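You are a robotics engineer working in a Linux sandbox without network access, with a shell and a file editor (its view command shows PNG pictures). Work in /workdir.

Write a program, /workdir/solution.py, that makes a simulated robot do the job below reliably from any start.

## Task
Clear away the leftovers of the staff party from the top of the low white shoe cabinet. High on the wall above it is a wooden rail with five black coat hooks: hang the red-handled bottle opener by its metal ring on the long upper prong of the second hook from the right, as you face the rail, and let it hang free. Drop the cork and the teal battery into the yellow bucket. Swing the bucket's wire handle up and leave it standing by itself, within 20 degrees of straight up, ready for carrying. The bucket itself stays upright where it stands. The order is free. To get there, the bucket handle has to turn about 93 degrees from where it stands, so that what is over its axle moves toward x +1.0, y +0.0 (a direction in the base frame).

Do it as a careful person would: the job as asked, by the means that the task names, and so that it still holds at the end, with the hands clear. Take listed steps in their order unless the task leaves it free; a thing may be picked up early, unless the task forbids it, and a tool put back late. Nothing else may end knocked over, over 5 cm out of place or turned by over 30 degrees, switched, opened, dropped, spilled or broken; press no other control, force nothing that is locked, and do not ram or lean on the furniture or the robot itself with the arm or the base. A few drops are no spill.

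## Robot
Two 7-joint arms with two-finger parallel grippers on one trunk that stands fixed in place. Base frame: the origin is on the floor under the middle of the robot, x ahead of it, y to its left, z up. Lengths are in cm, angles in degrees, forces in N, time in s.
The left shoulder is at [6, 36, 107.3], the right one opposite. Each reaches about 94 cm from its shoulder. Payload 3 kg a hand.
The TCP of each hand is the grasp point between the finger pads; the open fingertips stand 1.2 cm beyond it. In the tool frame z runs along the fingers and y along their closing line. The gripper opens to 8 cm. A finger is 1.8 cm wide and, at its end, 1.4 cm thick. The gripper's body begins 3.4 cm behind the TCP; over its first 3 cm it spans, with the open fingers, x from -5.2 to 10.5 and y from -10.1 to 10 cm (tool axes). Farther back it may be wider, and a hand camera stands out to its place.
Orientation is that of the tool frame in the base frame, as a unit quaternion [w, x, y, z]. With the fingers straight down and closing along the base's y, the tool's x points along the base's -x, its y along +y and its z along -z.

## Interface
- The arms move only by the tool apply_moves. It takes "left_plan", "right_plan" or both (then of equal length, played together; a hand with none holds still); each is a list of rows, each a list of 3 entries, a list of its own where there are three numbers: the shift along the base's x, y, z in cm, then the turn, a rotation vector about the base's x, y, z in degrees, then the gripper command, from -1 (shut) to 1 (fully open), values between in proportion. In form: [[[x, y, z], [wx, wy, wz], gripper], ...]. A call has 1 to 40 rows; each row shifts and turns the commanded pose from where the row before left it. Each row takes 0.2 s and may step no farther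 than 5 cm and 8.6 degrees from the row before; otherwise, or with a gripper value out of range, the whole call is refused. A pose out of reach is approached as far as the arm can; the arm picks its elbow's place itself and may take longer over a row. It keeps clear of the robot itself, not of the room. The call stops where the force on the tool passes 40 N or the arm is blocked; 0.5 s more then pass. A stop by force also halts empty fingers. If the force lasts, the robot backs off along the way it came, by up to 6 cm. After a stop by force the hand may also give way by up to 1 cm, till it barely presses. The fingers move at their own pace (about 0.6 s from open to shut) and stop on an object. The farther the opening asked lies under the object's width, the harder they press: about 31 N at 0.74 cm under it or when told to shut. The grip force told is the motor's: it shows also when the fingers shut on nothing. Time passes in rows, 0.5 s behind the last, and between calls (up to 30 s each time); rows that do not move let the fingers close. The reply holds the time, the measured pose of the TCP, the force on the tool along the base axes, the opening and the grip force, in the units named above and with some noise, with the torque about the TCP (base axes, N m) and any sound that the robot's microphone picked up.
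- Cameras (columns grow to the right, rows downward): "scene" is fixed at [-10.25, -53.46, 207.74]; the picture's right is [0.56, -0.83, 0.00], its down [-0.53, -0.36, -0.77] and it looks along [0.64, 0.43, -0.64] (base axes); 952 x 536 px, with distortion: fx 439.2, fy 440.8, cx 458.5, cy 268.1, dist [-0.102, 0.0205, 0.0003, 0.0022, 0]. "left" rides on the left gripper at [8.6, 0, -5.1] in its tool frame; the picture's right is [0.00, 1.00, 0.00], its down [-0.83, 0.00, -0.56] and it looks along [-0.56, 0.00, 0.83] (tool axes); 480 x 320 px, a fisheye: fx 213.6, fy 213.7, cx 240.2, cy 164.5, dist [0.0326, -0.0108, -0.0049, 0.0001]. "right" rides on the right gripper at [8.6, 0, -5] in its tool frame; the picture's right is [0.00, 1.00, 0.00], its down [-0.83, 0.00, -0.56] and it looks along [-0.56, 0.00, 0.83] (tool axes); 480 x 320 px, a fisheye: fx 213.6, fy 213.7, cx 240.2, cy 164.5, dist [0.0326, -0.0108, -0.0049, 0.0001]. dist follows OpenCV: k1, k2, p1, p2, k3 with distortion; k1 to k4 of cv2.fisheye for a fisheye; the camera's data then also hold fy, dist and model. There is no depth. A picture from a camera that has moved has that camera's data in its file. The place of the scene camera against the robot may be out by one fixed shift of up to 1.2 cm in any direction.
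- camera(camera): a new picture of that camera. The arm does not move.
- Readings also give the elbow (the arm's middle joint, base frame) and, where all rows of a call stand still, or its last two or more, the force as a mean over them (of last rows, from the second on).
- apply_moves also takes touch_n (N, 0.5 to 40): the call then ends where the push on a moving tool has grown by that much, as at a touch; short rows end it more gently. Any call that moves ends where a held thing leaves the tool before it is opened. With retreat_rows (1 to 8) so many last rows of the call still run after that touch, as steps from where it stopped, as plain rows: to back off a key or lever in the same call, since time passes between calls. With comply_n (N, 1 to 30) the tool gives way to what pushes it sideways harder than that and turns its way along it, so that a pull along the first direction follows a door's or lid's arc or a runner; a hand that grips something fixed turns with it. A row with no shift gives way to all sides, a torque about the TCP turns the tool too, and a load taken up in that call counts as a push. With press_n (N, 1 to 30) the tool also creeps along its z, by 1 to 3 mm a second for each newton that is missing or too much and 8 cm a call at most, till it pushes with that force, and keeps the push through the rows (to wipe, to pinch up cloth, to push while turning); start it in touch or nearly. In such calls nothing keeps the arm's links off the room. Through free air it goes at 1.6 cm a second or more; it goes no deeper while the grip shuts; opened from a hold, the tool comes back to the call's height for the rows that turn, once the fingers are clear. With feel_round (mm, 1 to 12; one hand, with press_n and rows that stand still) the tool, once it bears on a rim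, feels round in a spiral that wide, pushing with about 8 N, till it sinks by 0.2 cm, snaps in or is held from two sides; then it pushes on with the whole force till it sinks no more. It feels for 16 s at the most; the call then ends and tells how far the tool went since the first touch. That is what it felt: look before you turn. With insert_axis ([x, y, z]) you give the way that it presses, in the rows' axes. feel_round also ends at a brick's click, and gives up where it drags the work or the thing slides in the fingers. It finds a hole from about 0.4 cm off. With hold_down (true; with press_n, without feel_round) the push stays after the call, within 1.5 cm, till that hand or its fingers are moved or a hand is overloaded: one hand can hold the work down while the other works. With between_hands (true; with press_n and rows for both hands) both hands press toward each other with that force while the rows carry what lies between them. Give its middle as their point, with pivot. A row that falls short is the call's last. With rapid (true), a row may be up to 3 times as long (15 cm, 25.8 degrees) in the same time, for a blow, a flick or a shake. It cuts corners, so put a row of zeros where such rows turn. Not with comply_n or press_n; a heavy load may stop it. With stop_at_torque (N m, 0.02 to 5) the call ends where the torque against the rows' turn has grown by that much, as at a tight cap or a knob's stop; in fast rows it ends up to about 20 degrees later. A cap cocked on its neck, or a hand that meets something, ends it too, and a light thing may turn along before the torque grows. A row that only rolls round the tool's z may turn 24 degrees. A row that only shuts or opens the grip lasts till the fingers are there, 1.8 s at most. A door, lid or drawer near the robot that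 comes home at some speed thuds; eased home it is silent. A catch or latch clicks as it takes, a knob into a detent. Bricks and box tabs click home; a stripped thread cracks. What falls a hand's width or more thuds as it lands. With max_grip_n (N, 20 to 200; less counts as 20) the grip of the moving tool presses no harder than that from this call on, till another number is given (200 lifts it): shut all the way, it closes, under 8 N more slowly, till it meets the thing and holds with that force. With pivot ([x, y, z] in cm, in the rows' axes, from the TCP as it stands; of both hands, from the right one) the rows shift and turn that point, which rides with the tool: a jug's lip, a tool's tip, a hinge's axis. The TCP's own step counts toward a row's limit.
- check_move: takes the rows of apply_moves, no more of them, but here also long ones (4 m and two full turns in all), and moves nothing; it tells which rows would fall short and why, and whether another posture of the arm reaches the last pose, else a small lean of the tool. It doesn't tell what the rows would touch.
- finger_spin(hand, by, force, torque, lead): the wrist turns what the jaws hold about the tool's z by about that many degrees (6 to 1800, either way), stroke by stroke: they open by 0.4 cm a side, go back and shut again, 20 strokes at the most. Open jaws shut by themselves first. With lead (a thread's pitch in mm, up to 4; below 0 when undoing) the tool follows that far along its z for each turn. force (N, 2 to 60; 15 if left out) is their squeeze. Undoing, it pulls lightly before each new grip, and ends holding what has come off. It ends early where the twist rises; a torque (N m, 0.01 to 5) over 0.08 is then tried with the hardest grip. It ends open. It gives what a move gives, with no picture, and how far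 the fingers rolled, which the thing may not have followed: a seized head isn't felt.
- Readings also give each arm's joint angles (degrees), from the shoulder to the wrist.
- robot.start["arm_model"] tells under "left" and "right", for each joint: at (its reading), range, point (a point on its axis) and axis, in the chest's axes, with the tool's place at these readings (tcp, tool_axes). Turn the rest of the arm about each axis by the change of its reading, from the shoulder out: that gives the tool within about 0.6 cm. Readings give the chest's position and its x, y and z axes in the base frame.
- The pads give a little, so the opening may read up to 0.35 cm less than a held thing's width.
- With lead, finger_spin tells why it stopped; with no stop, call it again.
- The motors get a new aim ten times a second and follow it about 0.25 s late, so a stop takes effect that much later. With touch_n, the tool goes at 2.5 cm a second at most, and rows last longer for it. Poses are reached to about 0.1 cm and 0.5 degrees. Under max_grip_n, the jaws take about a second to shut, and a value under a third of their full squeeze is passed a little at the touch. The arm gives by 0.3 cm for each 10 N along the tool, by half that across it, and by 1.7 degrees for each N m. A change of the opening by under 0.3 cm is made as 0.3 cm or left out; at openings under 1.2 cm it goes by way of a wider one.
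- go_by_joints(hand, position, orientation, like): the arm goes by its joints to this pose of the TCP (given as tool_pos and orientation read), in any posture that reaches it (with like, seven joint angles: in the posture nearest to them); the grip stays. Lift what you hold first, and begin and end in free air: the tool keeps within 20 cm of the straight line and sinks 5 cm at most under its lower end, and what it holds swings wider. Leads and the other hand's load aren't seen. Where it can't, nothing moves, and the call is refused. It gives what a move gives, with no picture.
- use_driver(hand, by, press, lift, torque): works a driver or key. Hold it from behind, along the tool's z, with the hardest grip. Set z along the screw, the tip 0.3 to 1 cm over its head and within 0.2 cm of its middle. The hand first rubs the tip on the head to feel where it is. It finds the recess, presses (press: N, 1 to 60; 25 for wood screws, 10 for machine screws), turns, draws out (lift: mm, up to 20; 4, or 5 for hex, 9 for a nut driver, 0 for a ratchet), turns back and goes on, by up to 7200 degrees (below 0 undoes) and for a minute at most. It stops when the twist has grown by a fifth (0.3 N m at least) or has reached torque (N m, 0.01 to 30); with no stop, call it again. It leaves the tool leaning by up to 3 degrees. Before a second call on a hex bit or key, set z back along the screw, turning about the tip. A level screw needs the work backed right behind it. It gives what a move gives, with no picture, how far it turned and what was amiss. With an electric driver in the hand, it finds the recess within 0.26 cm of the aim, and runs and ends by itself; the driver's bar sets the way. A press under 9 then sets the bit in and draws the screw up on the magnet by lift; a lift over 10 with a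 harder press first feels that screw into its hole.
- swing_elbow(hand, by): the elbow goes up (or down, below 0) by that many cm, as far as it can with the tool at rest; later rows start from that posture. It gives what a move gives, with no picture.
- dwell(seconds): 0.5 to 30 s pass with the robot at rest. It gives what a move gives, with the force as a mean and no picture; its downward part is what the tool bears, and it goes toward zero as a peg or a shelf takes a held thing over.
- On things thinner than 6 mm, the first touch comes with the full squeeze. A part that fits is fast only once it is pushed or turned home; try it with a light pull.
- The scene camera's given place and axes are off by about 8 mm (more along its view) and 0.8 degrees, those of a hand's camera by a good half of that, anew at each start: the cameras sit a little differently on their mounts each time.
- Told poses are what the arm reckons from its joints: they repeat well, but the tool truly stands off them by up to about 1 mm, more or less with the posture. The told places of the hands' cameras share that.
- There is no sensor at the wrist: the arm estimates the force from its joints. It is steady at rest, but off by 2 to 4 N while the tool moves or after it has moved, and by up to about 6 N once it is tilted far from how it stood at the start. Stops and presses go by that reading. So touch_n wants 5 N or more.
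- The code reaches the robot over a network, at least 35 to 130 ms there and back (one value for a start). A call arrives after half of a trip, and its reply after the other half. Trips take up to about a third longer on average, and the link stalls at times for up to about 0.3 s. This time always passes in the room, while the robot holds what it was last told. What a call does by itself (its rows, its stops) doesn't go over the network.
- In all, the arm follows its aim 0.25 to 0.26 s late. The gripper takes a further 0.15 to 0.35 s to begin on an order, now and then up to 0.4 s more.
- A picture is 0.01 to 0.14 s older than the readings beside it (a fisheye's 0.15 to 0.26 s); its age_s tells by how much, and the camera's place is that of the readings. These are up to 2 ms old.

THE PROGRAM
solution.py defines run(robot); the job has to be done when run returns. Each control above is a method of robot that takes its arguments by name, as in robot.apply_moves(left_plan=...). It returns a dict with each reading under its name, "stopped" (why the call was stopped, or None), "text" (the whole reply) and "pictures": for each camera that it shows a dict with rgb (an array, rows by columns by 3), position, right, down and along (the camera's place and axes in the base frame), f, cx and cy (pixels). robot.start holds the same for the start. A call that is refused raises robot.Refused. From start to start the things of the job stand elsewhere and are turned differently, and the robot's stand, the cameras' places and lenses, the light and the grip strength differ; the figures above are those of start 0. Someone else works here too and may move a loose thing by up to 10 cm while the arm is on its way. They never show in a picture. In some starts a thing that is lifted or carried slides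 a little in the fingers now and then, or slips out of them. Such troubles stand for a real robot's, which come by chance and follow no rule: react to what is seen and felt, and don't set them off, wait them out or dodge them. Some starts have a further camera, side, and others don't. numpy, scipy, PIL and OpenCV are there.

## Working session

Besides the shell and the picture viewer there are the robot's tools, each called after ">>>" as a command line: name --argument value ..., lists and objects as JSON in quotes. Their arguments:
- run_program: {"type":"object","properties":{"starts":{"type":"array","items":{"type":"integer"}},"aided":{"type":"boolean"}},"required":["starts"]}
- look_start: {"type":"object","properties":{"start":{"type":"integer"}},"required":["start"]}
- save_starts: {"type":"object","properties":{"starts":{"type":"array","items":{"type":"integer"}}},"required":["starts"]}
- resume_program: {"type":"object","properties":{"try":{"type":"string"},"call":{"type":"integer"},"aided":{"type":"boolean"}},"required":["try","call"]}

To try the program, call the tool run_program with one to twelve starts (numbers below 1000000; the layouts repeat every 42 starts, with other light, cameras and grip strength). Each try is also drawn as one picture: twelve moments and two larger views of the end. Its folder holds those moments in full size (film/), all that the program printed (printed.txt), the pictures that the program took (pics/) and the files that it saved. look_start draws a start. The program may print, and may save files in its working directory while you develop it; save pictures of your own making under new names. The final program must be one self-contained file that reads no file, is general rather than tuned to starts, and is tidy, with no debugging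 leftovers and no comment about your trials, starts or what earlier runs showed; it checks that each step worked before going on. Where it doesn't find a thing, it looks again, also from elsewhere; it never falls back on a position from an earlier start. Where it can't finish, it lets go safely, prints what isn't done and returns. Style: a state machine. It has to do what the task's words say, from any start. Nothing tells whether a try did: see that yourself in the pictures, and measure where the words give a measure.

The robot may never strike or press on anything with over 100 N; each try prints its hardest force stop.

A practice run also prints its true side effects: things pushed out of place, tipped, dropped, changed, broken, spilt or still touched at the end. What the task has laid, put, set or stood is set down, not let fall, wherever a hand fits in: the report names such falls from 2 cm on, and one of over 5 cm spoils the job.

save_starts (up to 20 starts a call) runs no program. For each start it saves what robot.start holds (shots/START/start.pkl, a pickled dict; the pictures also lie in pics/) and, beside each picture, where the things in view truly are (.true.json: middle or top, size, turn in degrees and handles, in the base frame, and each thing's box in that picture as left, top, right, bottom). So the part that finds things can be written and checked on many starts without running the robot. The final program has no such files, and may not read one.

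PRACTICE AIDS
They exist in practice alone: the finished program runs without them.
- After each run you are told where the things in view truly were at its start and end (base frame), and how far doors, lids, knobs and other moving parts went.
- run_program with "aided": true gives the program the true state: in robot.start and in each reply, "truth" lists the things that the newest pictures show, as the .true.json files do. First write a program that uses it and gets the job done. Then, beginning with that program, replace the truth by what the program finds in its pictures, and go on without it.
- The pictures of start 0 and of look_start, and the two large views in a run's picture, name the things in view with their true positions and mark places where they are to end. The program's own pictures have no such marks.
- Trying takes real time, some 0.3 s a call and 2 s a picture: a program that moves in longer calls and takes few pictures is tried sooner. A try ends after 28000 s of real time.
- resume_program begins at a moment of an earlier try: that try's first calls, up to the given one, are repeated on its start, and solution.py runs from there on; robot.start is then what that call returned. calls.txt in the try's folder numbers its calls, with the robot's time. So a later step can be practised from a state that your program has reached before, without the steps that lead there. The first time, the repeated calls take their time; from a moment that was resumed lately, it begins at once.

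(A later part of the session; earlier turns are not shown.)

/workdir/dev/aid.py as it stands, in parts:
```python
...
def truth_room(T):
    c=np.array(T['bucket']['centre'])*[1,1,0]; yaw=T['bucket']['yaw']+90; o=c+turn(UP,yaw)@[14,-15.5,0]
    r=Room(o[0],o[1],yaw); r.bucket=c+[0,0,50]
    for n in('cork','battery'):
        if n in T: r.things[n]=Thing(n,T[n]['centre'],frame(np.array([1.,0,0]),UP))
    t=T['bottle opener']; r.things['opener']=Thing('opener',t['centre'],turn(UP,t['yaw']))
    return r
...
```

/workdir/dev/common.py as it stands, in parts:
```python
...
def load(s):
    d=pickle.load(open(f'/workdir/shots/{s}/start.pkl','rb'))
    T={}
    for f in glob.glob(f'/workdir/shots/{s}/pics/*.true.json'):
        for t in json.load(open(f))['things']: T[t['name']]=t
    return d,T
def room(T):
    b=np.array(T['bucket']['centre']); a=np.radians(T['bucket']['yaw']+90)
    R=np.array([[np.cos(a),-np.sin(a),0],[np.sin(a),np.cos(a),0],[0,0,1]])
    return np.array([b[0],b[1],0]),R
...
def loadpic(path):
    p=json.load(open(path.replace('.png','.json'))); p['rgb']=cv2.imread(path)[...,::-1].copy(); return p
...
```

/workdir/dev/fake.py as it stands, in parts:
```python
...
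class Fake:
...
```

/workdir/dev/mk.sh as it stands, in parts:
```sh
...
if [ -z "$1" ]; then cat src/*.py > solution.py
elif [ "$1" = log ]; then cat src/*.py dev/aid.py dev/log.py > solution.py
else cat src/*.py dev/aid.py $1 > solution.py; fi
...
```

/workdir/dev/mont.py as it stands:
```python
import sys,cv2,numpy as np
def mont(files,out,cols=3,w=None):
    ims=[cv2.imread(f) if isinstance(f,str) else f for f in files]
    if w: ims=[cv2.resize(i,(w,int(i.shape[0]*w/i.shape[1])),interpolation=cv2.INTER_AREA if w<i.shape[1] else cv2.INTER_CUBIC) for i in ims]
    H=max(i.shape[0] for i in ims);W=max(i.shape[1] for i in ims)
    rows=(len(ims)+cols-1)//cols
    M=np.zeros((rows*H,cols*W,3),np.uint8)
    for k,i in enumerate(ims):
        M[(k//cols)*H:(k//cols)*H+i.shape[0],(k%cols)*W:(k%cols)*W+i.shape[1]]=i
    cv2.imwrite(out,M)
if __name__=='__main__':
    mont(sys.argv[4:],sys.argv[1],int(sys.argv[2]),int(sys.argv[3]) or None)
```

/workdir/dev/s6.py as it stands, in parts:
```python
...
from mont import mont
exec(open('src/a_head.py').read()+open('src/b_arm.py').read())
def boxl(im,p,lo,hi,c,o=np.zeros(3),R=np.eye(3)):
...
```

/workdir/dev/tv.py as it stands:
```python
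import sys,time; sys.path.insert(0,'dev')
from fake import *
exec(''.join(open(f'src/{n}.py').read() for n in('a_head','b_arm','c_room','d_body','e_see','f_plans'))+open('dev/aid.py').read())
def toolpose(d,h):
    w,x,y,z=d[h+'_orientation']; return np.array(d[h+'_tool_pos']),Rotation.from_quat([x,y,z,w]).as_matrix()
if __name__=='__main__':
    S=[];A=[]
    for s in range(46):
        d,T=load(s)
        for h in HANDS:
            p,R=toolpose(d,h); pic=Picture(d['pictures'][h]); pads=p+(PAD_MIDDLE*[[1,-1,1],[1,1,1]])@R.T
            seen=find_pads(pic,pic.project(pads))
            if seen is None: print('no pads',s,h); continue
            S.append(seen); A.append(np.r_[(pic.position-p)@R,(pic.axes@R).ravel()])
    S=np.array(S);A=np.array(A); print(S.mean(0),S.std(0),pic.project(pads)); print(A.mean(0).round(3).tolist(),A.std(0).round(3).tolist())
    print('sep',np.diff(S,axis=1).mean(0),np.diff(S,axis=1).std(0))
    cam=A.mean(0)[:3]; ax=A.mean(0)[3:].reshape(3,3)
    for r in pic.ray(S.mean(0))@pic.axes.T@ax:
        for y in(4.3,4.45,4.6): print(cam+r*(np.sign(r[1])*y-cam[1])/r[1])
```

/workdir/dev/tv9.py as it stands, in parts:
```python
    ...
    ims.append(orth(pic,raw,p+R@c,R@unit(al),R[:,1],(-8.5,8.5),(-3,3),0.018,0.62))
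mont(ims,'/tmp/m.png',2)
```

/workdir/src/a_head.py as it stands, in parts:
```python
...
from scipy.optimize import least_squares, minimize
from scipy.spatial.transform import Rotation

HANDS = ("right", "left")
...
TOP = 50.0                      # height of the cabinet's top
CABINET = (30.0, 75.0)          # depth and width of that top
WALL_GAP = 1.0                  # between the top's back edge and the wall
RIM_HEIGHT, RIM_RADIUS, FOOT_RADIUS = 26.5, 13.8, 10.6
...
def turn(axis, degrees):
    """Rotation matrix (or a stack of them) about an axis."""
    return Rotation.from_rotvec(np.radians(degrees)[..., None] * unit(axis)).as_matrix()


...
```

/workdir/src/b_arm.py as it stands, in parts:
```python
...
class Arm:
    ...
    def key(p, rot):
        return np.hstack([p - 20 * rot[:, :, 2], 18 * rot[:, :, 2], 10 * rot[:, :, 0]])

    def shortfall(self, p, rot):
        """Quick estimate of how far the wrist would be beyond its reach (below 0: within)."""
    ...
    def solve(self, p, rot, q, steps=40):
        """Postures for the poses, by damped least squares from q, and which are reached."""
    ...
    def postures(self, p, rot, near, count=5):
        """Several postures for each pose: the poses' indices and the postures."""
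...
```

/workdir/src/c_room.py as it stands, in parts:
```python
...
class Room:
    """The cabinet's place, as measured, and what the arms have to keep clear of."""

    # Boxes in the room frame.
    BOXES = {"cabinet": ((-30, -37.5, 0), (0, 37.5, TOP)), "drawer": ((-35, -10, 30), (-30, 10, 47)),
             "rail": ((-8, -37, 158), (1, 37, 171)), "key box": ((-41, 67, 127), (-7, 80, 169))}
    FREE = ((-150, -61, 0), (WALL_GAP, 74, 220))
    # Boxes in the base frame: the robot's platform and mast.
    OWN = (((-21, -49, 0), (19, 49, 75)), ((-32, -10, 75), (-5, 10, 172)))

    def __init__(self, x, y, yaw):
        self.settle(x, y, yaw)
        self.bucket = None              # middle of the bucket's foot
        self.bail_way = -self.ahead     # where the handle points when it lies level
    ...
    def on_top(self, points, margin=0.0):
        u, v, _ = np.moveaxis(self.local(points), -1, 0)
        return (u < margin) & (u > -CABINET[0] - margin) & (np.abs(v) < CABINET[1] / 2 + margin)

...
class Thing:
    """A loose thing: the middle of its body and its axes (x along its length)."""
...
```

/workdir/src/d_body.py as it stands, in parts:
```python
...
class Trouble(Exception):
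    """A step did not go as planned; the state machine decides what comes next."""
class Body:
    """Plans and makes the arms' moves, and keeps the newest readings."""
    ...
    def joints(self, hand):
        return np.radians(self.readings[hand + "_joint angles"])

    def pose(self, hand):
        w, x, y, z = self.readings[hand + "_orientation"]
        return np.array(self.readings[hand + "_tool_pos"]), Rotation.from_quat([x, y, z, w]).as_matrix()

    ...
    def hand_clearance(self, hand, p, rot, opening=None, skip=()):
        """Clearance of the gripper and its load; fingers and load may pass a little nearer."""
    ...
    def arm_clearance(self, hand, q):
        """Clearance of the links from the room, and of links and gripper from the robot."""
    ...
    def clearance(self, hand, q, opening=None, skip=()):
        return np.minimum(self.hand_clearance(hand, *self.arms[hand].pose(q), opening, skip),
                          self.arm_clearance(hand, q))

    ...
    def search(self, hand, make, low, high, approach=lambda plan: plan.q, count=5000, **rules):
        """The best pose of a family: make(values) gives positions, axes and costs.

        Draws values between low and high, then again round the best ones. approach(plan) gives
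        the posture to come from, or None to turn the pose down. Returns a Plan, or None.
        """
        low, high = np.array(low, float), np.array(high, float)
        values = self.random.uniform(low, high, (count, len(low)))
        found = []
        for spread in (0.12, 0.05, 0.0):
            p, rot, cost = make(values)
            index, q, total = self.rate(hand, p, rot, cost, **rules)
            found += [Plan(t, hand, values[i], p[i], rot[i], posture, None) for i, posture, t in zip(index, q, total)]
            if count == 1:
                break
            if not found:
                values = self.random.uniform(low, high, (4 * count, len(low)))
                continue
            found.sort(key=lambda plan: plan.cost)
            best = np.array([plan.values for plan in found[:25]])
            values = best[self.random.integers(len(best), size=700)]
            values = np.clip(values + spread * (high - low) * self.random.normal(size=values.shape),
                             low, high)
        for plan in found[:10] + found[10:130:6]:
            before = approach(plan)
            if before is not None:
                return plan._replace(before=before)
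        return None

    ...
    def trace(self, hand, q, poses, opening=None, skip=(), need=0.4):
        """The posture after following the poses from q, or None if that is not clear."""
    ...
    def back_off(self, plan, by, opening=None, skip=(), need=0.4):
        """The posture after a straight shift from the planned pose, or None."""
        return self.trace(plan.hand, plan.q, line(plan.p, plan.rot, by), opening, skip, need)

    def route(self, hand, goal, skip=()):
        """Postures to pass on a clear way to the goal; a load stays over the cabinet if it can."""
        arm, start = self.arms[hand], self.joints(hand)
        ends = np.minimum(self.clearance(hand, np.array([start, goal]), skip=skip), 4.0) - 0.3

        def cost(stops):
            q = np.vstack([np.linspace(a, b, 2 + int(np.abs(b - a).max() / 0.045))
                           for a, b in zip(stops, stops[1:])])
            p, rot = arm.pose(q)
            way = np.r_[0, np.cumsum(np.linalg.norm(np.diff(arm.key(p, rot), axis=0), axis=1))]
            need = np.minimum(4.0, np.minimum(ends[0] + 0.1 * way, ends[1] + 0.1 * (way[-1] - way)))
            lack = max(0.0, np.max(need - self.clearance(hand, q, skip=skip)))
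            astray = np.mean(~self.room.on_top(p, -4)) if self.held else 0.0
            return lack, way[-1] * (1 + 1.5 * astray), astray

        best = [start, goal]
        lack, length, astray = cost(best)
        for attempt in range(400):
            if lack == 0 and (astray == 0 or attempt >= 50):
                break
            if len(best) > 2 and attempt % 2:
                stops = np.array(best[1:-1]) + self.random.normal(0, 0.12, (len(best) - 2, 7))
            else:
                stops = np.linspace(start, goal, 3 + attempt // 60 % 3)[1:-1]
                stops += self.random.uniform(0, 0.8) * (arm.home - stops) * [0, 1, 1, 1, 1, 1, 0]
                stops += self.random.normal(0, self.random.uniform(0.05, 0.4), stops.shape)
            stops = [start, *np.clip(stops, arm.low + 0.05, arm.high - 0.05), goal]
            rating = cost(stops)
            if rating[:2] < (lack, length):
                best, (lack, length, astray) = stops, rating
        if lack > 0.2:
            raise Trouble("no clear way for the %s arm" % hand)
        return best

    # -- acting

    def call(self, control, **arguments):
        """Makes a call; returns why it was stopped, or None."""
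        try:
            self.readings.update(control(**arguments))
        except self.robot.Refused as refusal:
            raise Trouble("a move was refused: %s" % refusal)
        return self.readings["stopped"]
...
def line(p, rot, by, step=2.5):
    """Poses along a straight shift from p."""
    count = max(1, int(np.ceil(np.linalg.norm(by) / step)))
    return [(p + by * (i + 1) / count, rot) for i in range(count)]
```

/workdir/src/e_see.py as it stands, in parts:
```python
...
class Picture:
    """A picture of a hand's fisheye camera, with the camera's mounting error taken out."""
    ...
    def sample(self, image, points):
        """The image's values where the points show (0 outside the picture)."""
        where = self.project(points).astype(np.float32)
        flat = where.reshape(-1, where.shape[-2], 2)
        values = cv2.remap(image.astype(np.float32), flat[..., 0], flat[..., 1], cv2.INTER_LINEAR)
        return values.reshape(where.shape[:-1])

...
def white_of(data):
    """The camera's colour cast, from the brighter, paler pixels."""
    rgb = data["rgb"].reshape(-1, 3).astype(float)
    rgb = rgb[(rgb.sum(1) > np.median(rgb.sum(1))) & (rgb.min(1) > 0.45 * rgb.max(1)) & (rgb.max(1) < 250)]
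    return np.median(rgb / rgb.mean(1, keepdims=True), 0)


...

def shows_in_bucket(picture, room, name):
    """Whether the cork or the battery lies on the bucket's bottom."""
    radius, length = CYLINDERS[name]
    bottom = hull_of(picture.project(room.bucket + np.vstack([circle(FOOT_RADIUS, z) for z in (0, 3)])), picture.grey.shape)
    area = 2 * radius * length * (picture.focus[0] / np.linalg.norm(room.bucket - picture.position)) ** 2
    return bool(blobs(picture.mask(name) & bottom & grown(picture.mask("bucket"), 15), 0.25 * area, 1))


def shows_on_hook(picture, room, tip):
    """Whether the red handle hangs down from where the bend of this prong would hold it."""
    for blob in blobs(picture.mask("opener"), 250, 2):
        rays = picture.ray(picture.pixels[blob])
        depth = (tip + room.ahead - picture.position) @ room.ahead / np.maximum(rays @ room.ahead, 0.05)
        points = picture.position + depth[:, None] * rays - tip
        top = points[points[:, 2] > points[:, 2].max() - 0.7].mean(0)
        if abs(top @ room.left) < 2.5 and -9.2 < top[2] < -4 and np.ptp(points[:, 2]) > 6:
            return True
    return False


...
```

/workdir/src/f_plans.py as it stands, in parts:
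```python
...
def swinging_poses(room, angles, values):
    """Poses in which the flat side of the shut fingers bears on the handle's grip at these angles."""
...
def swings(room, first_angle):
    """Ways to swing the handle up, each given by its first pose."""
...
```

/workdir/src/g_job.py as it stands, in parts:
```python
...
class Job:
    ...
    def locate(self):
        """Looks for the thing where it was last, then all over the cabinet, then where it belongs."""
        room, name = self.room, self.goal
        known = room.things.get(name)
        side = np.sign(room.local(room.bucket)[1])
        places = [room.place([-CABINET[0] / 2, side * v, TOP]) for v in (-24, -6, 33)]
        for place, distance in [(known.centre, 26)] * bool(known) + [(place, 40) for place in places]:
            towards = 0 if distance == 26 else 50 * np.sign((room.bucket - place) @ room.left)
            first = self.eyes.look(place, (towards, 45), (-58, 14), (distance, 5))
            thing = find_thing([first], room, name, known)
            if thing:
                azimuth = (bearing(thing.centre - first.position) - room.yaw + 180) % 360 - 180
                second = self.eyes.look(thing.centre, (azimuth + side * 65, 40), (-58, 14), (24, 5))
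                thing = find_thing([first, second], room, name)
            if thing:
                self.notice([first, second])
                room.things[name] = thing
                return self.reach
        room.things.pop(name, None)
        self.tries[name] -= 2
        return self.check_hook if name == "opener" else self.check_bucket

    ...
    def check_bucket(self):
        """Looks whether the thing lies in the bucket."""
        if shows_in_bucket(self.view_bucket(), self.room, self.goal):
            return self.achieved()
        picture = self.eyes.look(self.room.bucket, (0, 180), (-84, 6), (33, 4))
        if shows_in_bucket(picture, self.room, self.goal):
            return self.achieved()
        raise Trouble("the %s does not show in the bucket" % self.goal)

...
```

```bash
cd /workdir && export OMP_NUM_THREADS=1 OPENBLAS_NUM_THREADS=1 && cat > dev/sw.py <<'E'
import sys; sys.path.insert(0,'dev')
from tv import *
def setup(s):
    d,T=load(s); rb=Fake(s,globals()); b=Body(rb); b.room=truth_room(T); return b,T
if __name__=='__main__':
  for s in map(int,sys.argv[1:]):
    b,T=setup(s); room=b.room; room.things={}
    angles=np.r_[100:-1:-4.0,-1.0]
    for hand in HANDS:
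        make,lo,hi=swings(room,100.)
        v=np.random.default_rng(0).uniform(lo,hi,(3000,4)); p,rot,c=make(v); arm=b.arms[hand]
        short=arm.shortfall(p,rot)<0; gap=b.hand_clearance(hand,p,rot,0,('bail',)); ok=np.flatnonzero(short&(gap>0.2))[:400]
        print(s,hand,'reach',short.sum(),'hand ok',(gap>0.2).sum(),'both',len(ok))
        if not len(ok): continue
        i,q=arm.postures(p[ok],rot[ok],arm.home); print('  ik',len(set(i)),len(i))
        if not len(i): continue
        g=b.arm_clearance(hand,q); o=np.argsort(-g)[:5]
        for k in o: print('  ',v[ok[i[k]]].round(),np.degrees(q[k]).round(),g[k].round(1))
E
python3 dev/sw.py 6 8 13 16; python3 - <<'E'
import sys; sys.path.insert(0,'dev')
from common import *
d,T=load(6); print(d['arm_model']['left']['range'])
E
```

```text
6 right reach 2424 hand ok 3000 both 400
  ik 375 1404
   [28. 63. 38. -0.] [ 51.  83.  31.  53. 126.  16.  30.] 7.0
   [28. 63. 38. -0.] [ 48.  86.  40.  52. 122.  12.  25.] 7.0
   [28. 63. 38. -0.] [ 69.  77.  -1.  58. 142.  28.  47.] 7.0
   [35. 72. 32. -1.] [ 57.  84.  29.  45. 126.   4.  38.] 6.9
   [28. 56. 39.  0.] [  62.   78.   11.   57.  134.   25. -138.] 6.9
6 left reach 3000 hand ok 3000 both 400
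  ik 378 1840
   [57. 82. 33. -1.] [  72.   75.  -53.  129. -142.  -29.   51.] 5.8
   [53. 61. 39. -1.] [ 15.  34.  -4. 148. -70.  49. -39.] 5.8
   [53. 61. 39. -1.] [ -60.   67.   57.  147. -102.  105.  -36.] 5.8
   [53. 61. 39. -1.] [ -64.   74.   59.  148. -106.  112.  -38.] 5.8
   [53. 61. 39. -1.] [ 11.  34.  -1. 148. -72.  51. -38.] 5.8
8 right reach 2832 hand ok 3000 both 400
  ik 372 1421
   [13. 94. 31.  1.] [  54.   75.   14.   68.  155.   40. -171.] 8.2
   [ 7. 86. 33.  1.] [  53.   77.   15.   68.  153.   46. -174.] 8.2
   [ 9. 82. 32.  1.] [  53.   76.   15.   69.  153.   44. -173.] 8.2
   [ 7. 86. 33.  1.] [  31.   92.   50.   64.  131.   32. -195.] 8.2
   [11. 60. 33.  1.] [  53.   76.   14.   68.  153.   42. -171.] 8.1
8 left reach 3000 hand ok 3000 both 400
  ik 381 1843
   [ 5. 85. 38.  0.] [ -27.   78.   45.  129. -100.  133. -175.] 7.7
   [ 6. 89. 38.  1.] [ -28.   78.   45.  129. -100.  133. -176.] 7.6
   [13. 54. 38.  0.] [  17.   51.   10.  133.  -74.   86. -183.] 7.6
   [13. 54. 38.  0.] [ -31.   76.   47.  133. -102.  129. -181.] 7.6
   [ 6. 81. 39. -1.] [-27.  77.  45. 128. -99. 132.   5.] 7.6
13 right reach 1834 hand ok 3000 both 400
  ik 335 1068
   [ 7. 67. 29. -1.] [ 47.  96.  41.  39. 132.  28.   0.] 8.5
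   [ 7. 67. 29. -1.] [ 50.  93.  30.  40. 141.  31.   4.] 8.5
   [ 7. 67. 29. -1.] [ 45.  98.  48.  38. 127.  26.  -2.] 8.5
   [ 7. 67. 29. -1.] [ 65.  88.  -2.  44. 164.  38.  18.] 8.5
   [ 7. 67. 29. -1.] [ 65.  88.  -2.  44. 164.  38.  18.] 8.5
13 left reach 3000 hand ok 3000 both 400
  ik 367 1722
   [13. 61. 29.  1.] [  10.   50.   10.  135.  -90.   86. -181.] 8.4
   [14. 84. 28. -1.] [ 17.  48.   3. 136. -87.  80.  -2.] 8.3
   [13. 94. 31.  1.] [ -34.   70.   44.  136. -113.  123. -188.] 8.2
   [13. 94. 31.  1.] [  10.   50.   10.  134.  -87.   86. -182.] 8.2
   [ 9. 82. 32.  1.] [ -32.   72.   43.  133. -111.  126. -185.] 8.2
16 right reach 3000 hand ok 3000 both 400
  ik 374 1848
   [  8.  80. -39.  -1.] [ -28.   77.   46.  129. -100.  131.    3.] 7.5
   [ 20.  85. -39.  -1.] [ 45.  48. -15. 137. -60.  63. -15.] 7.3
   [ 20.  85. -39.  -1.] [ -35.   74.   49.  135. -101.  124.   -7.] 7.3
   [ 20.  85. -39.  -1.] [ 57.  51. -25. 138. -52.  56. -20.] 7.3
   [ 32.  86. -33.   0.] [ -43.   70.   53.  143. -107.  115. -198.] 7.3
16 left reach 2833 hand ok 3000 both 400
  ik 363 1465
   [  7.  58. -33.  -0.] [ 64.  75.  -1.  70. 162.  50.  15.] 8.2
   [  7.  58. -33.  -0.] [ 34.  88.  45.  65. 135.  35. -11.] 8.2
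   [  7.  58. -33.  -0.] [ 34.  88.  43.  65. 136.  35. -11.] 8.2
   [  7.  58. -33.  -0.] [ 45.  80.  26.  67. 146.  43.  -1.] 8.2
   [  7.  58. -33.  -0.] [ 67.  75.  -4.  70. 164.  51.  17.] 8.2
[[-164.0, 164.0], [-99.0, 99.0], [-164.0, 164.0], [6.0, 174.0], [-164.0, 164.0], [-33.0, 179.0], [-209.0, 119.0]]
```

```bash
cd /workdir && export OMP_NUM_THREADS=1 OPENBLAS_NUM_THREADS=1 && cat > dev/sw2.py <<'E'
import sys; sys.path.insert(0,'dev')
from sw import *
for s in map(int,sys.argv[1:]):
    b,T=setup(s); room=b.room; room.things={}
    angles=np.r_[100:-1:-4.0,-1.0]
    for hand in HANDS:
        arm=b.arms[hand]; log=[]
        def approach(plan):
            P,R=swinging_poses(room,angles,np.tile(plan.values,(len(angles),1)))
            hc=b.hand_clearance(hand,P,R,0,('bail','hollow')); q=plan.q; Q=[q]; why='ok'
            for a,p,r in zip(angles,P,R):
                q2,ok=arm.solve(p[None],r[None],Q[-1])
                if not ok[0]: why='ik at %d q %s'%(a,np.degrees(q2[0]).round()); break
                if np.abs(q2[0]-Q[-1]).max()>0.6: why='jump at %d'%a; break
                Q.append(q2[0])
            ac=b.arm_clearance(hand,np.array(Q))
            log.append('  %.1f %s q %s hand %.2f@%d arm %.1f@%d %s back %s'%(plan.cost,plan.values.round(),np.degrees(plan.q).round(),hc.min(),angles[hc.argmin()],ac.min(),angles[ac.argmin()],why,b.back_off(plan, 4 * room.bail_way, 0, ("bail",)) is not None))
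        b.search(hand,*swings(room,100.),approach,opening=0,skip=('bail',),need=0.2,want=0.6)
        print(s,hand); print('\n'.join(log[::5]))
E
python3 dev/sw2.py 6 8
```

```text
6 right
  0.8 [30. 70. -4. -1.] q [ 84.  83. -28.  53. -83.  15. -54.] hand 0.55@76 arm 1.0@100 ik at 32 q [  67.   80.    9.   32.  -37.   44. -136.] back False
  0.8 [30. 71. -2. -0.] q [ 84.  83. -28.  52. -86.  14. -51.] hand 0.53@76 arm 1.2@100 ik at 32 q [  66.   80.   12.   32.  -37.   44. -138.] back False
  0.8 [30. 72. -3. -1.] q [ 84.  83. -28.  53. -85.  14. -52.] hand 0.54@76 arm 1.1@100 ik at 32 q [  67.   80.   10.   32.  -34.   44. -139.] back False
  0.8 [29. 72. -1. -0.] q [ 85.  83. -29.  52. -90.  13. -46.] hand 0.52@76 arm 1.0@100 ik at 32 q [  65.   80.   15.   32.  -39.   43. -138.] back False
  0.9 [29. 70. -2. -1.] q [ 85.  83. -29.  52. -89.  14. -47.] hand 0.53@76 arm 0.9@100 ik at 28 q [  68.   81.    5.   32.  -27.   44. -142.] back False
  0.9 [33. 73.  0. -1.] q [ 82.  83. -27.  52. -82.   9. -57.] hand 0.52@76 arm 2.0@100 ik at 32 q [  65.   80.   14.   32.  -33.   44. -142.] back False
6 left
  1.1 [33. 69.  7. -1.] q [  44.   40.  -22.  156. -115.   49.   18.] hand 0.56@76 arm -4.8@48 ok back False
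  1.2 [25. 70.  7.  0.] q [  82.   62.  -41.  153. -102.   26. -150.] hand 0.55@76 arm 0.8@64 ok back False
  1.2 [27. 66.  6.  0.] q [  81.   61.  -41.  153. -106.   27. -147.] hand 0.55@76 arm 0.6@64 ok back False
  1.2 [31. 67.  5.  1.] q [  78.   59.  -42.  153. -113.   25. -145.] hand 0.55@76 arm 1.0@92 ok back False
  1.3 [26. 67. 10.  0.] q [  86.   66.  -45.  153.  -96.   19. -154.] hand 0.55@76 arm 1.3@88 ok back False
  1.4 [29. 66.  9.  0.] q [  87.   68.  -47.  152. -104.   13. -148.] hand 0.55@76 arm 2.0@88 ok back False
8 right
  0.9 [31. 70. -2. -1.] q [ 86.  81. -35.  58. -94.   8. -39.] hand 0.54@76 arm 3.9@100 ik at 24 q [  62.   79.   13.   32.  -34.   46. -144.] back True
  0.9 [30. 69. -4. -1.] q [ 86.  81. -34.  59. -94.  11. -39.] hand 0.55@76 arm 3.1@100 ik at 24 q [  63.   79.   11.   32.  -34.   46. -143.] back True
  0.9 [32. 69. -4. -1.] q [ 92.  85. -46.  61. -72.   2. -50.] hand 0.56@76 arm 3.9@88 ik at 24 q [  65.   79.    6.   32.  -28.   46. -145.] back False
  0.9 [33. 73. -5. -0.] q [ 85.  80. -33.  60. -86.   9. -49.] hand 0.56@76 arm 3.9@100 ik at 24 q [  65.   79.    6.   32.  -25.   50. -147.] back True
  0.9 [29. 70. -0. -1.] q [  86.   82.  -36.   56. -106.    8.  -26.] hand 0.51@76 arm 3.3@100 ik at 20 q [  63.   80.    9.   32.  -24.   46. -150.] back True
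  0.9 [27. 72. -1. -1.] q [  87.   82.  -36.   57. -107.   11.  -24.] hand 0.52@76 arm 2.5@100 ik at 24 q [  61.   79.   16.   32.  -34.   46. -146.] back True
8 left
  0.8 [28. 71.  2. -1.] q [  15.   39.    5.  154. -118.   71.   10.] hand 0.54@76 arm -1.1@56 ok back False
  0.8 [28. 70.  3. -1.] q [  14.   38.    5.  154. -118.   70.    9.] hand 0.54@76 arm -1.0@56 ok back False
  0.8 [27. 72.  2. -1.] q [  15.   39.    5.  154. -118.   72.   10.] hand 0.53@76 arm -1.2@56 ok back False
  0.9 [30. 67.  3. -1.] q [  14.   38.    5.  154. -118.   68.    9.] hand 0.55@76 arm -0.9@56 ok back False
  0.9 [30. 69. -1. -1.] q [  13.   38.    5.  156. -124.   70.   12.] hand 0.52@76 arm -1.7@60 ok back False
  0.9 [27. 68. -0. -1.] q [  72.   53.  -36.  151. -111.   38.   28.] hand 0.51@76 arm 1.9@56 ok back True
```

```bash
cd /workdir && grep -n -B14 -m1 "no clear way" runs/012_start1/printed.txt | cut -c1-200; sed -n 100,108p runs/012_start1/calls.txt | cut -c1-250
```

```text
46-find_hook: a move was refused: it found no way there; nothing moved
47-[69|119s|cpu 16] recover opener right
48-[71|123s|cpu 16] find_hook opener right
49-      tip [ -8.12 -14.11 170.06] [ 33.57 -81.68 170.06] right
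50-[86|145s|cpu 21] locate opener right
51-      see opener 1 err [-0.11  0.01 -0.37] -1
52-      see opener 2 err [-0.14  0.04 -0.37] -1
53-      see opener 2 err [-0.14  0.04 -0.37] -1
54-[96|161s|cpu 23] reach opener right
55-      plan opener_grasps right ('3.7', [-1.0, 0.0, 33.9, -4.6, 0.7], [-85, 81, 3, 73, 30, 52, 29])
56-      see opener 1 err [-0.17  0.04 -0.37] -0
57-[101|170s|cpu 24] grasp opener right
58-[105|178s|cpu 24] hang opener right
59-      plan threading_poses right ('1.8', [-5.5, 50.1, 0.7], [-9, -40, -34, 109, -46, 18, -156])
60:hang: no clear way for the right arm
100 170.3 s dwell
101 170.4 s camera
102 171.4 s apply_moves
103 174.8 s apply_moves
104 176.6 s apply_moves
105 178.5 s apply_moves
106 186.6 s dwell
107 193.9 s dwell
108 201.0 s dwell
```

View /workdir/runs/012_start1/film.png

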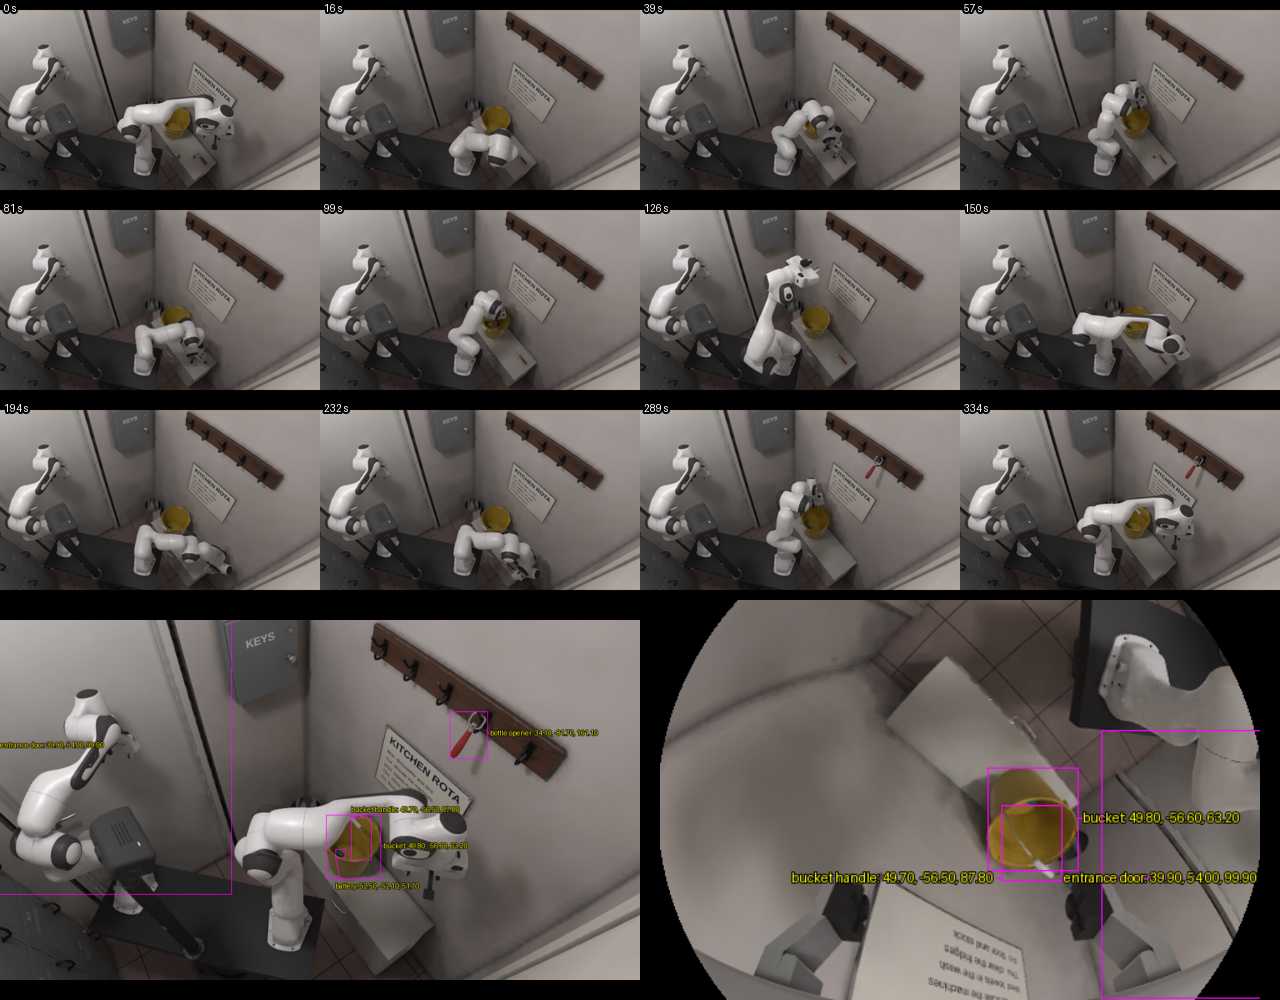

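```bash
cd /workdir && for s in 1 2 3 5 6 7; do echo "== $s"; grep -E "room err|tip \[" runs/012_start$s/printed.txt | cut -c1-80; sed -n 1,12p runs/012_start$s/printed.txt | grep bucket; done; ls runs/012_start2/pics | head -20; cat runs/012_start2/pics/$(ls runs/012_start2/pics | grep json | sed -n 4p)
```

```text
== 1
      room err [0.42 0.36] -0.2 ['battery', 'cork', 'opener']
      room err [0.64 0.59] -0.2 ['battery', 'cork', 'opener']
      tip [ -8.12 -14.11 170.06] [ 33.57 -81.68 170.06] right
      bucket 2 ('err', array([ 0.54, -0.22]))
      bucket 2 ('err', array([0.55, 0.02]))
== 2
      room err [0.56 0.72] 0.2 ['battery', 'cork', 'opener']
      room err [0.86 0.06] 0.2 ['battery', 'cork', 'opener']
      bucket 2 ('err', array([0.2, 0.4]))
      bucket 2 ('err', array([0.75, 0.31]))
== 3
      room err [-0.14  0.49] 0.0 ['battery', 'cork', 'opener']
      room err [0.34 0.07] 0.0 ['battery', 'cork', 'opener']
      bucket 2 ('err', array([ 0.1, -0. ]))
      bucket 2 ('err', array([ 0.09, -0.18]))
== 5
      room err [0.22 0.55] -0.0 ['battery', 'cork', 'opener']
      room err [0.76 0.57] -0.0 ['battery', 'cork', 'opener']
      bucket 2 ('err', array([0.22, 0.07]))
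      bucket 2 ('err', array([0.51, 0.33]))
== 6
      room err [-0.08  0.61] -0.2 ['battery', 'cork', 'opener']
      room err [0.57 0.44] -0.1 ['battery', 'cork', 'opener']
      tip [ -7.99 -13.96 169.97] [ 71.13  37.12 169.97] left
      bucket 2 ('err', array([0.11, 0.23]))
      bucket 2 ('err', array([0.22, 0.34]))
== 7
      room err [0.39 0.2 ] -0.4 ['battery', 'cork', 'opener']
      room err [0.63 0.39] 0.0 ['battery', 'cork', 'opener']
      tip [ -8.1  -14.   170.11] [ 76.54 -29.1  170.11] right
      bucket 2 ('err', array([ 0.37, -0.05]))
      bucket 2 ('err', array([0.39, 0.14]))
000_left.json
000_left.png
000_right.json
000_right.png
000_scene.json
000_scene.png
006_right.json
006_right.png
010_right.json
010_right.png
016_right.json
016_right.png
021_right.json
021_right.png
038_left.json
038_left.png
051_left.json
051_left.png
059_left.json
059_left.png
{"position": [36.17, 4.78, 95.65], "right": [-0.393, 0.9063, -0.1559], "down": [0.7213, 0.4089, 0.5591], "along": [0.5704, 0.1072, -0.8143], "f": 213.6, "cx": 240.2, "cy": 164.5, "fy": 213.7, "dist": [0.0326, -0.0108, -0.0049, 0.0001], "model": "fisheye", "age_s": 0.194}
```

```bash
cd /workdir && export OMP_NUM_THREADS=1 OPENBLAS_NUM_THREADS=1 && cat > dev/bk.py <<'E'
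import sys; sys.path.insert(0,'dev')
from tv import *
from mont import mont
import re
def views(run):
    """pictures that look straight down into the bucket"""
    txt=json.load(open(f'runs/{run}/pics/000_right.json')); out=[]
    raw0={h:loadpic(f'runs/{run}/pics/000_{h}.png') for h in HANDS}; s=int(run.split('start')[1]); d,T=load(s%42); room=truth_room(T)
    for f in sorted(glob.glob(f'runs/{run}/pics/*_[lr]*.png')):
        raw=loadpic(f); h=f.split('_')[-1][:-4]
        if raw['along'][2]<-0.95 and np.hypot(*(np.array(raw['position'])-room.bucket)[:2])<8 and raw['position'][2]>85:
            out.append((f,Picture(raw,np.zeros(6),white_of(raw0[h])),room))
    return out
if __name__=='__main__':
    ims=[]
    for run in sys.argv[1:]:
        for f,pic,room in views(run)[:2]:
            t=np.arange(-13,13,0.15); P=room.bucket+np.stack([*np.meshgrid(t,t),np.full((len(t),)*2,1.5)],-1)
            rgb=np.stack([pic.sample(pic.rgb[...,i],P) for i in range(3)],-1); L=np.log(cv2.GaussianBlur(rgb,(0,0),2)+4)
            a=L[...,0]-L[...,1]; b=L[...,1]-L[...,2]; ins=np.hypot(*np.meshgrid(t,t))<9; g=L[...,1]
            print(f,'med %.2f %.2f'%(np.median(a[ins]),np.median(b[ins])),'min a %.2f b %.2f g %.2f'%((a-np.median(a[ins]))[ins].min(),(b-np.median(b[ins]))[ins].min(),(g-np.median(g[ins]))[ins].min()))
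            u=lambda x:np.repeat(np.clip(160+250*(x-np.median(x[ins])),0,255)[...,None],3,2)
            ims.append(np.hstack([np.clip(rgb[...,::-1]*1.8,0,255),u(a),u(b)]).astype(np.uint8))
    mont(ims,'/tmp/m.png',3)
E
python3 dev/bk.py 011_start0 012_start1 012_start2 012_start3 012_start5 012_start6 012_start7
```

```text
runs/011_start0/pics/051_right.png med 0.16 0.79 min a -0.81 b -0.75 g -0.69
runs/011_start0/pics/088_right.png med 0.16 0.70 min a -0.72 b -0.58 g -0.91
runs/012_start1/pics/046_right.png med 0.16 0.72 min a -0.75 b -0.72 g -0.59
runs/012_start1/pics/082_right.png med 0.16 0.69 min a -0.74 b -0.68 g -0.98
runs/012_start2/pics/059_left.png med 0.17 0.70 min a -0.58 b -0.57 g -0.49
runs/012_start3/pics/045_right.png med 0.16 0.69 min a -0.53 b -0.58 g -0.56
runs/012_start5/pics/049_right.png med 0.17 0.77 min a -0.70 b -0.75 g -0.80
runs/012_start5/pics/082_right.png med 0.17 0.72 min a -0.75 b -0.66 g -0.84
runs/012_start6/pics/060_left.png med 0.17 0.73 min a -0.72 b -0.69 g -0.56
runs/012_start6/pics/093_left.png med 0.16 0.74 min a -0.70 b -0.71 g -1.14
runs/012_start7/pics/043_right.png med 0.18 0.75 min a -0.71 b -0.67 g -0.38
runs/012_start7/pics/079_right.png med 0.17 0.69 min a -0.71 b -0.65 g -0.54
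```

View /tmp/m.png

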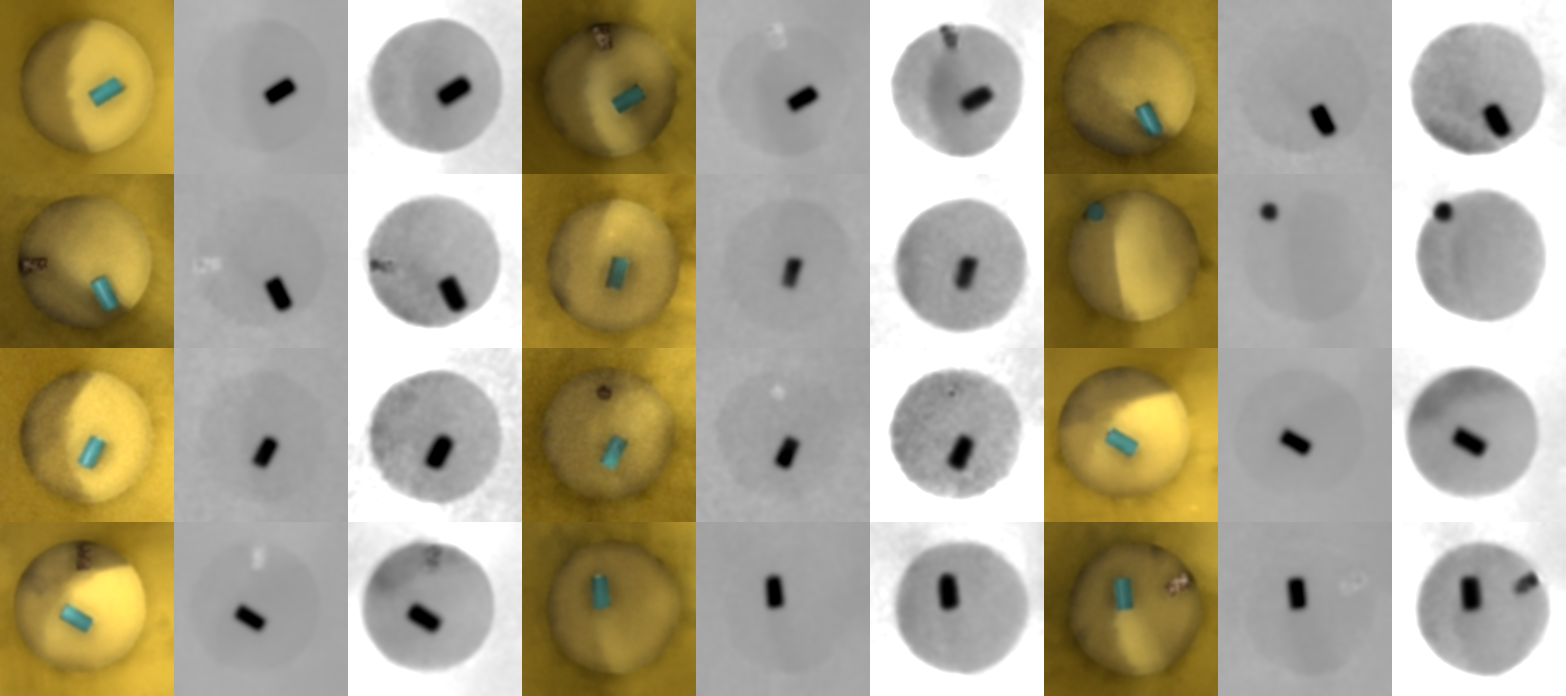

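```bash
cd /workdir && export OMP_NUM_THREADS=1 OPENBLAS_NUM_THREADS=1 && cat > dev/bk2.py <<'E'
import sys; sys.path.insert(0,'dev')
from bk import *
for run in sys.argv[1:]:
    for f,pic,room in views(run)[:2]:
        t=np.arange(-13,13,0.2); P=room.bucket+np.stack([*np.meshgrid(t,t),np.full((len(t),)*2,1.5)],-1); ins=np.hypot(*np.meshgrid(t,t))<9.5
        L=np.log(np.stack([pic.sample(pic.rgb[...,i],P) for i in range(3)],-1)+4)
        a=L[...,0]-L[...,1]; b=L[...,1]-L[...,2]; a-=np.median(a[ins]); b-=np.median(b[ins])
        out=[]
        for sg in(2,3,4):
            A=cv2.GaussianBlur(a,(0,0),sg); B=cv2.GaussianBlur(b,(0,0),sg)
            out+=['%.3f'%A[ins].max(),'%.3f |'%(A-0.2*B)[ins&(A>0)].max()]
        print(f[5:],*out,'bat %.2f'%cv2.GaussianBlur(a,(0,0),3)[ins].min())
E
python3 dev/bk2.py 011_start0 012_start1 012_start2 012_start3 012_start5 012_start6 012_start7
```

```text
011_start0/pics/051_right.png 0.058 0.045 | 0.057 0.042 | 0.056 0.039 | bat -0.74
011_start0/pics/088_right.png 0.140 0.158 | 0.115 0.137 | 0.096 0.118 | bat -0.66
012_start1/pics/046_right.png 0.045 0.049 | 0.042 0.042 | 0.040 0.038 | bat -0.68
012_start1/pics/082_right.png 0.130 0.162 | 0.113 0.142 | 0.096 0.125 | bat -0.67
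012_start2/pics/059_left.png 0.059 0.034 | 0.055 0.028 | 0.051 0.024 | bat -0.50
012_start3/pics/045_right.png 0.073 0.039 | 0.068 0.034 | 0.064 0.032 | bat -0.45
012_start5/pics/049_right.png 0.069 0.075 | 0.065 0.063 | 0.062 0.057 | bat -0.63
012_start5/pics/082_right.png 0.133 0.153 | 0.103 0.122 | 0.079 0.095 | bat -0.66
012_start6/pics/060_left.png 0.041 0.043 | 0.039 0.040 | 0.038 0.038 | bat -0.65
012_start6/pics/093_left.png 0.140 0.183 | 0.118 0.160 | 0.098 0.137 | bat -0.63
012_start7/pics/043_right.png 0.033 0.024 | 0.030 0.020 | 0.028 0.018 | bat -0.65
012_start7/pics/079_right.png 0.056 0.120 | 0.044 0.105 | 0.043 0.091 | bat -0.64
```

```bash
cd /workdir && python3 - <<'E'
import re
def sub(path,old,new):
    s=open(path).read(); assert s.count(old)==1,(path,old[:50],s.count(old)); open(path,'w').write(s.replace(old,new))
def subdef(path,start,end,new):
    s=open(path).read(); i=s.index(start); j=s.index(end,i+1); open(path,'w').write(s[:i]+new+s[j:])
sub('src/a_head.py','WALL_GAP = 1.0 ','WALL_GAP = 0.4 ')
sub('src/a_head.py','from scipy.spatial.transform','from scipy.sparse.csgraph import dijkstra\nfrom scipy.spatial.transform')
sub('src/c_room.py','"rail": ((-8, -37, 158), (1, 37, 171)), "key box": ((-41, 67, 127), (-7, 80, 169))}','"rail": ((-8.6, -37, 158), (1, 37, 171)), "key box": ((-42, 66.5, 127), (-7, 80, 169))}')
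sub('src/c_room.py','"cabinet": ((-30, -37.5, 0), (0, 37.5, TOP)), "drawer": ((-35, -10, 30), (-30, 10, 47))','"cabinet": ((-30.5, -38, 0), (0, 38, TOP)), "drawer": ((-36, -10, 30), (-30, 10, 47))')
sub('dev/aid.py','[14,-15.5,0]','[14.6,-15.15,0]')
subdef('src/e_see.py','def shows_in_bucket','def shows_on_hook','''def shows_in_bucket(picture, room, name):
    """Whether a spot on the bucket's bottom is bluer (battery) or browner (cork) than the rest."""
    x, y = np.meshgrid(*[np.arange(-12, 12, 0.2)] * 2)
    bottom = np.hypot(x, y) < FOOT_RADIUS - 1
    plane = room.bucket + np.stack([x, y, np.full_like(x, 1.5)], -1)
    red, green, blue = (cv2.GaussianBlur(np.log(picture.sample(channel, plane) + 4), (0, 0), 3)[bottom]
                        for channel in np.moveaxis(picture.rgb, 2, 0))
    redder, yellower = (tint - np.median(tint) for tint in (red - green, green - blue))
    if name == "battery":
        return bool(np.any((redder < -0.25) & (yellower < -0.15)))
    return bool(np.any((redder > 0) & (yellower < 0.1) & (redder - 0.2 * yellower > 0.085)))


''')
sub('src/g_job.py','(0, 180), (-84, 6), (33, 4))','(0, 180), (-84, 6), (42, 5))')
sub('src/g_job.py','''        for place, distance in [(known.centre, 26)] * bool(known) + [(place, 40) for place in places]:
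''','''        for place, distance in ([(known.centre, 26)] if known else []) + [(place, 40) for place in places]:
''')
sub('src/d_body.py','''        for plan in found[:10] + found[10:130:6]:
            before = approach(plan)
''','''        for plan in [found[rank - 1] for rank in np.unique(np.geomspace(1, len(found), 70).astype(int))] if found else []:
            before = approach(plan)
''')
subdef('src/d_body.py','    def route(','    # -- acting','''    def route(self, hand, goal, skip=()):
        """Postures to pass on a short clear way to the goal; a load stays over the cabinet if it can."""
        arm, ends = self.arms[hand], np.array([self.joints(hand), goal])
        end_keys, end_gaps = arm.key(*arm.pose(ends)), self.clearance(hand, ends, skip=skip) - 0.4

        def survey(q):
            """Which postures are clear (near the ends less room will do), their keys and their weights."""
            p, rot = arm.pose(q)
            keys = arm.key(p, rot)
            need = np.minimum(4.0, (end_gaps + 0.1 * np.linalg.norm(keys[:, None] - end_keys, axis=2)).min(1))
            astray = ~self.room.on_top(p, -4) & (self.held is not None)
            return self.clearance(hand, q, skip=skip) > need, np.hstack([keys, 8 * q]), 1 + 1.5 * astray

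        def length(a, b):
            clear, keys, weights = survey(np.linspace(a, b, 2 + int(np.abs(b - a).max() / 0.045)))
            return np.linalg.norm(np.diff(keys, axis=0), axis=1) @ weights[1:] + 8 if clear.all() else np.inf

        if self.held is None and np.isfinite(length(*ends)):
            return ends
        for scatter in (0.3, 0.6, 1.0):
            # A road map round the straight way, whose roads are checked only once they are wanted.
            share, homeward, spread = self.random.uniform(0, 1, (3, 500, 1))
            stops = ends[0] + share * (ends[1] - ends[0])
            stops += homeward ** 2 * (arm.home - stops) * [0, 1, 1, 1, 1, 1, 0]
            stops += scatter * spread * self.random.normal(size=stops.shape)
            stops = np.clip(stops, arm.low + 0.05, arm.high - 0.05)
            stops = np.vstack([ends, stops[survey(stops)[0] & (stops[:, 3] > 0.6)][:200]])
            _, keys, weights = survey(stops)
            roads = np.linalg.norm(keys[:, None] - keys, axis=2)
            roads = roads * (1 + roads / 300) * (weights[:, None] + weights) / 2 + 8
            checked = np.zeros(roads.shape, bool)
            for _ in range(150):
                previous, path = dijkstra(roads, indices=1, return_predecessors=True)[1], [0]
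                while path[-1] != 1 and previous[path[-1]] >= 0:
                    path.append(previous[path[-1]])
                legs = [(a, b) for a, b in zip(path, path[1:]) if not checked[a, b]]
                if not legs:
                    break
                for a, b in legs:
                    roads[a, b] = roads[b, a] = length(stops[a], stops[b])
                    checked[a, b] = checked[b, a] = True
            if not legs and path[-1] == 1:
                return stops[path]
        raise Trouble("no clear way for the %s arm" % hand)

''')
E
cat > dev/rt.py <<'E'
import sys; sys.path.insert(0,'dev')
from sw import *
b,T=setup(1); room=b.room; th=room.things.pop('opener'); room.things={}; arm=b.arms['right']
for q0 in ([-85, 81, 3, 73, 30, 52, 29],[-89, 70, 2, 102, 28, 40, 10]):
    q0=np.radians(q0); p,R=arm.pose(q0); b.held=Thing('opener',[3.,0,3.],turn([0,1,0],-34))
    q=b.trace('right',q0,line(p[0],R[0],-7*R[0][:,2]),skip=('load',),need=-5)
    b.readings['right_joint angles']=np.degrees(q)
    for k in range(4):
        t=time.time(); st=b.route('right',np.radians([-9, -40, -34, 109, -46, 18, -156])+[0,-.08,0,.08,0,0,0]); print(round(time.time()-t,1),np.degrees(st).round().tolist())
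E
export OMP_NUM_THREADS=1 OPENBLAS_NUM_THREADS=1; python3 dev/rt.py
```

```text
1.1 [[-87.0, 74.0, 1.0, 76.0, 29.0, 57.0, 29.0], [-86.0, 32.0, -9.0, 105.0, 29.0, 65.0, 27.0], [-78.0, -1.0, -9.0, 107.0, 10.0, 91.0, -4.0], [-34.0, -49.0, -11.0, 130.0, -28.0, 37.0, -143.0], [-9.0, -45.0, -34.0, 114.0, -46.0, 18.0, -156.0]]
1.6 [[-87.0, 74.0, 1.0, 76.0, 29.0, 57.0, 29.0], [-85.0, 63.0, 1.0, 89.0, 24.0, 67.0, 28.0], [-73.0, 20.0, -12.0, 125.0, 16.0, 78.0, -36.0], [-68.0, 15.0, -17.0, 107.0, 13.0, 102.0, -30.0], [-22.0, -58.0, -33.0, 126.0, -27.0, 25.0, -166.0], [-9.0, -45.0, -34.0, 114.0, -46.0, 18.0, -156.0]]
0.4 [[-87.0, 74.0, 1.0, 76.0, 29.0, 57.0, 29.0], [-91.0, 64.0, -1.0, 86.0, 29.0, 56.0, 18.0], [-79.0, 3.0, 3.0, 125.0, -2.0, 79.0, -18.0], [-19.0, -48.0, -31.0, 110.0, -41.0, 27.0, -146.0], [-9.0, -45.0, -34.0, 114.0, -46.0, 18.0, -156.0]]
0.6 [[-87.0, 74.0, 1.0, 76.0, 29.0, 57.0, 29.0], [-78.0, 69.0, -15.0, 82.0, 31.0, 58.0, 15.0], [-68.0, 12.0, -8.0, 135.0, 23.0, 70.0, -38.0], [-19.0, -52.0, -35.0, 128.0, -42.0, 29.0, -152.0], [-24.0, -41.0, -36.0, 103.0, -60.0, 23.0, -171.0], [-9.0, -45.0, -34.0, 114.0, -46.0, 18.0, -156.0]]
0.6 [[-90.0, 63.0, -0.0, 103.0, 26.0, 46.0, 11.0], [-57.0, -21.0, -9.0, 132.0, -16.0, 62.0, -87.0], [-29.0, -48.0, -42.0, 126.0, -55.0, 9.0, -148.0], [-9.0, -45.0, -34.0, 114.0, -46.0, 18.0, -156.0]]
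0.9 [[-90.0, 63.0, -0.0, 103.0, 26.0, 46.0, 11.0], [-74.0, 15.0, -4.0, 111.0, 10.0, 67.0, -22.0], [-64.0, -13.0, -17.0, 111.0, -3.0, 84.0, -38.0], [-13.0, -47.0, -36.0, 107.0, -45.0, 21.0, -156.0], [-9.0, -45.0, -34.0, 114.0, -46.0, 18.0, -156.0]]
0.4 [[-90.0, 63.0, -0.0, 103.0, 26.0, 46.0, 11.0], [-80.0, -4.0, 4.0, 120.0, -5.0, 73.0, -76.0], [-23.0, -44.0, -34.0, 116.0, -45.0, 27.0, -123.0], [-9.0, -45.0, -34.0, 114.0, -46.0, 18.0, -156.0]]
0.9 [[-90.0, 63.0, -0.0, 103.0, 26.0, 46.0, 11.0], [-80.0, 6.0, 3.0, 120.0, 18.0, 54.0, -29.0], [-19.0, -51.0, -34.0, 107.0, -45.0, 28.0, -126.0], [-9.0, -45.0, -34.0, 114.0, -46.0, 18.0, -156.0]]
```

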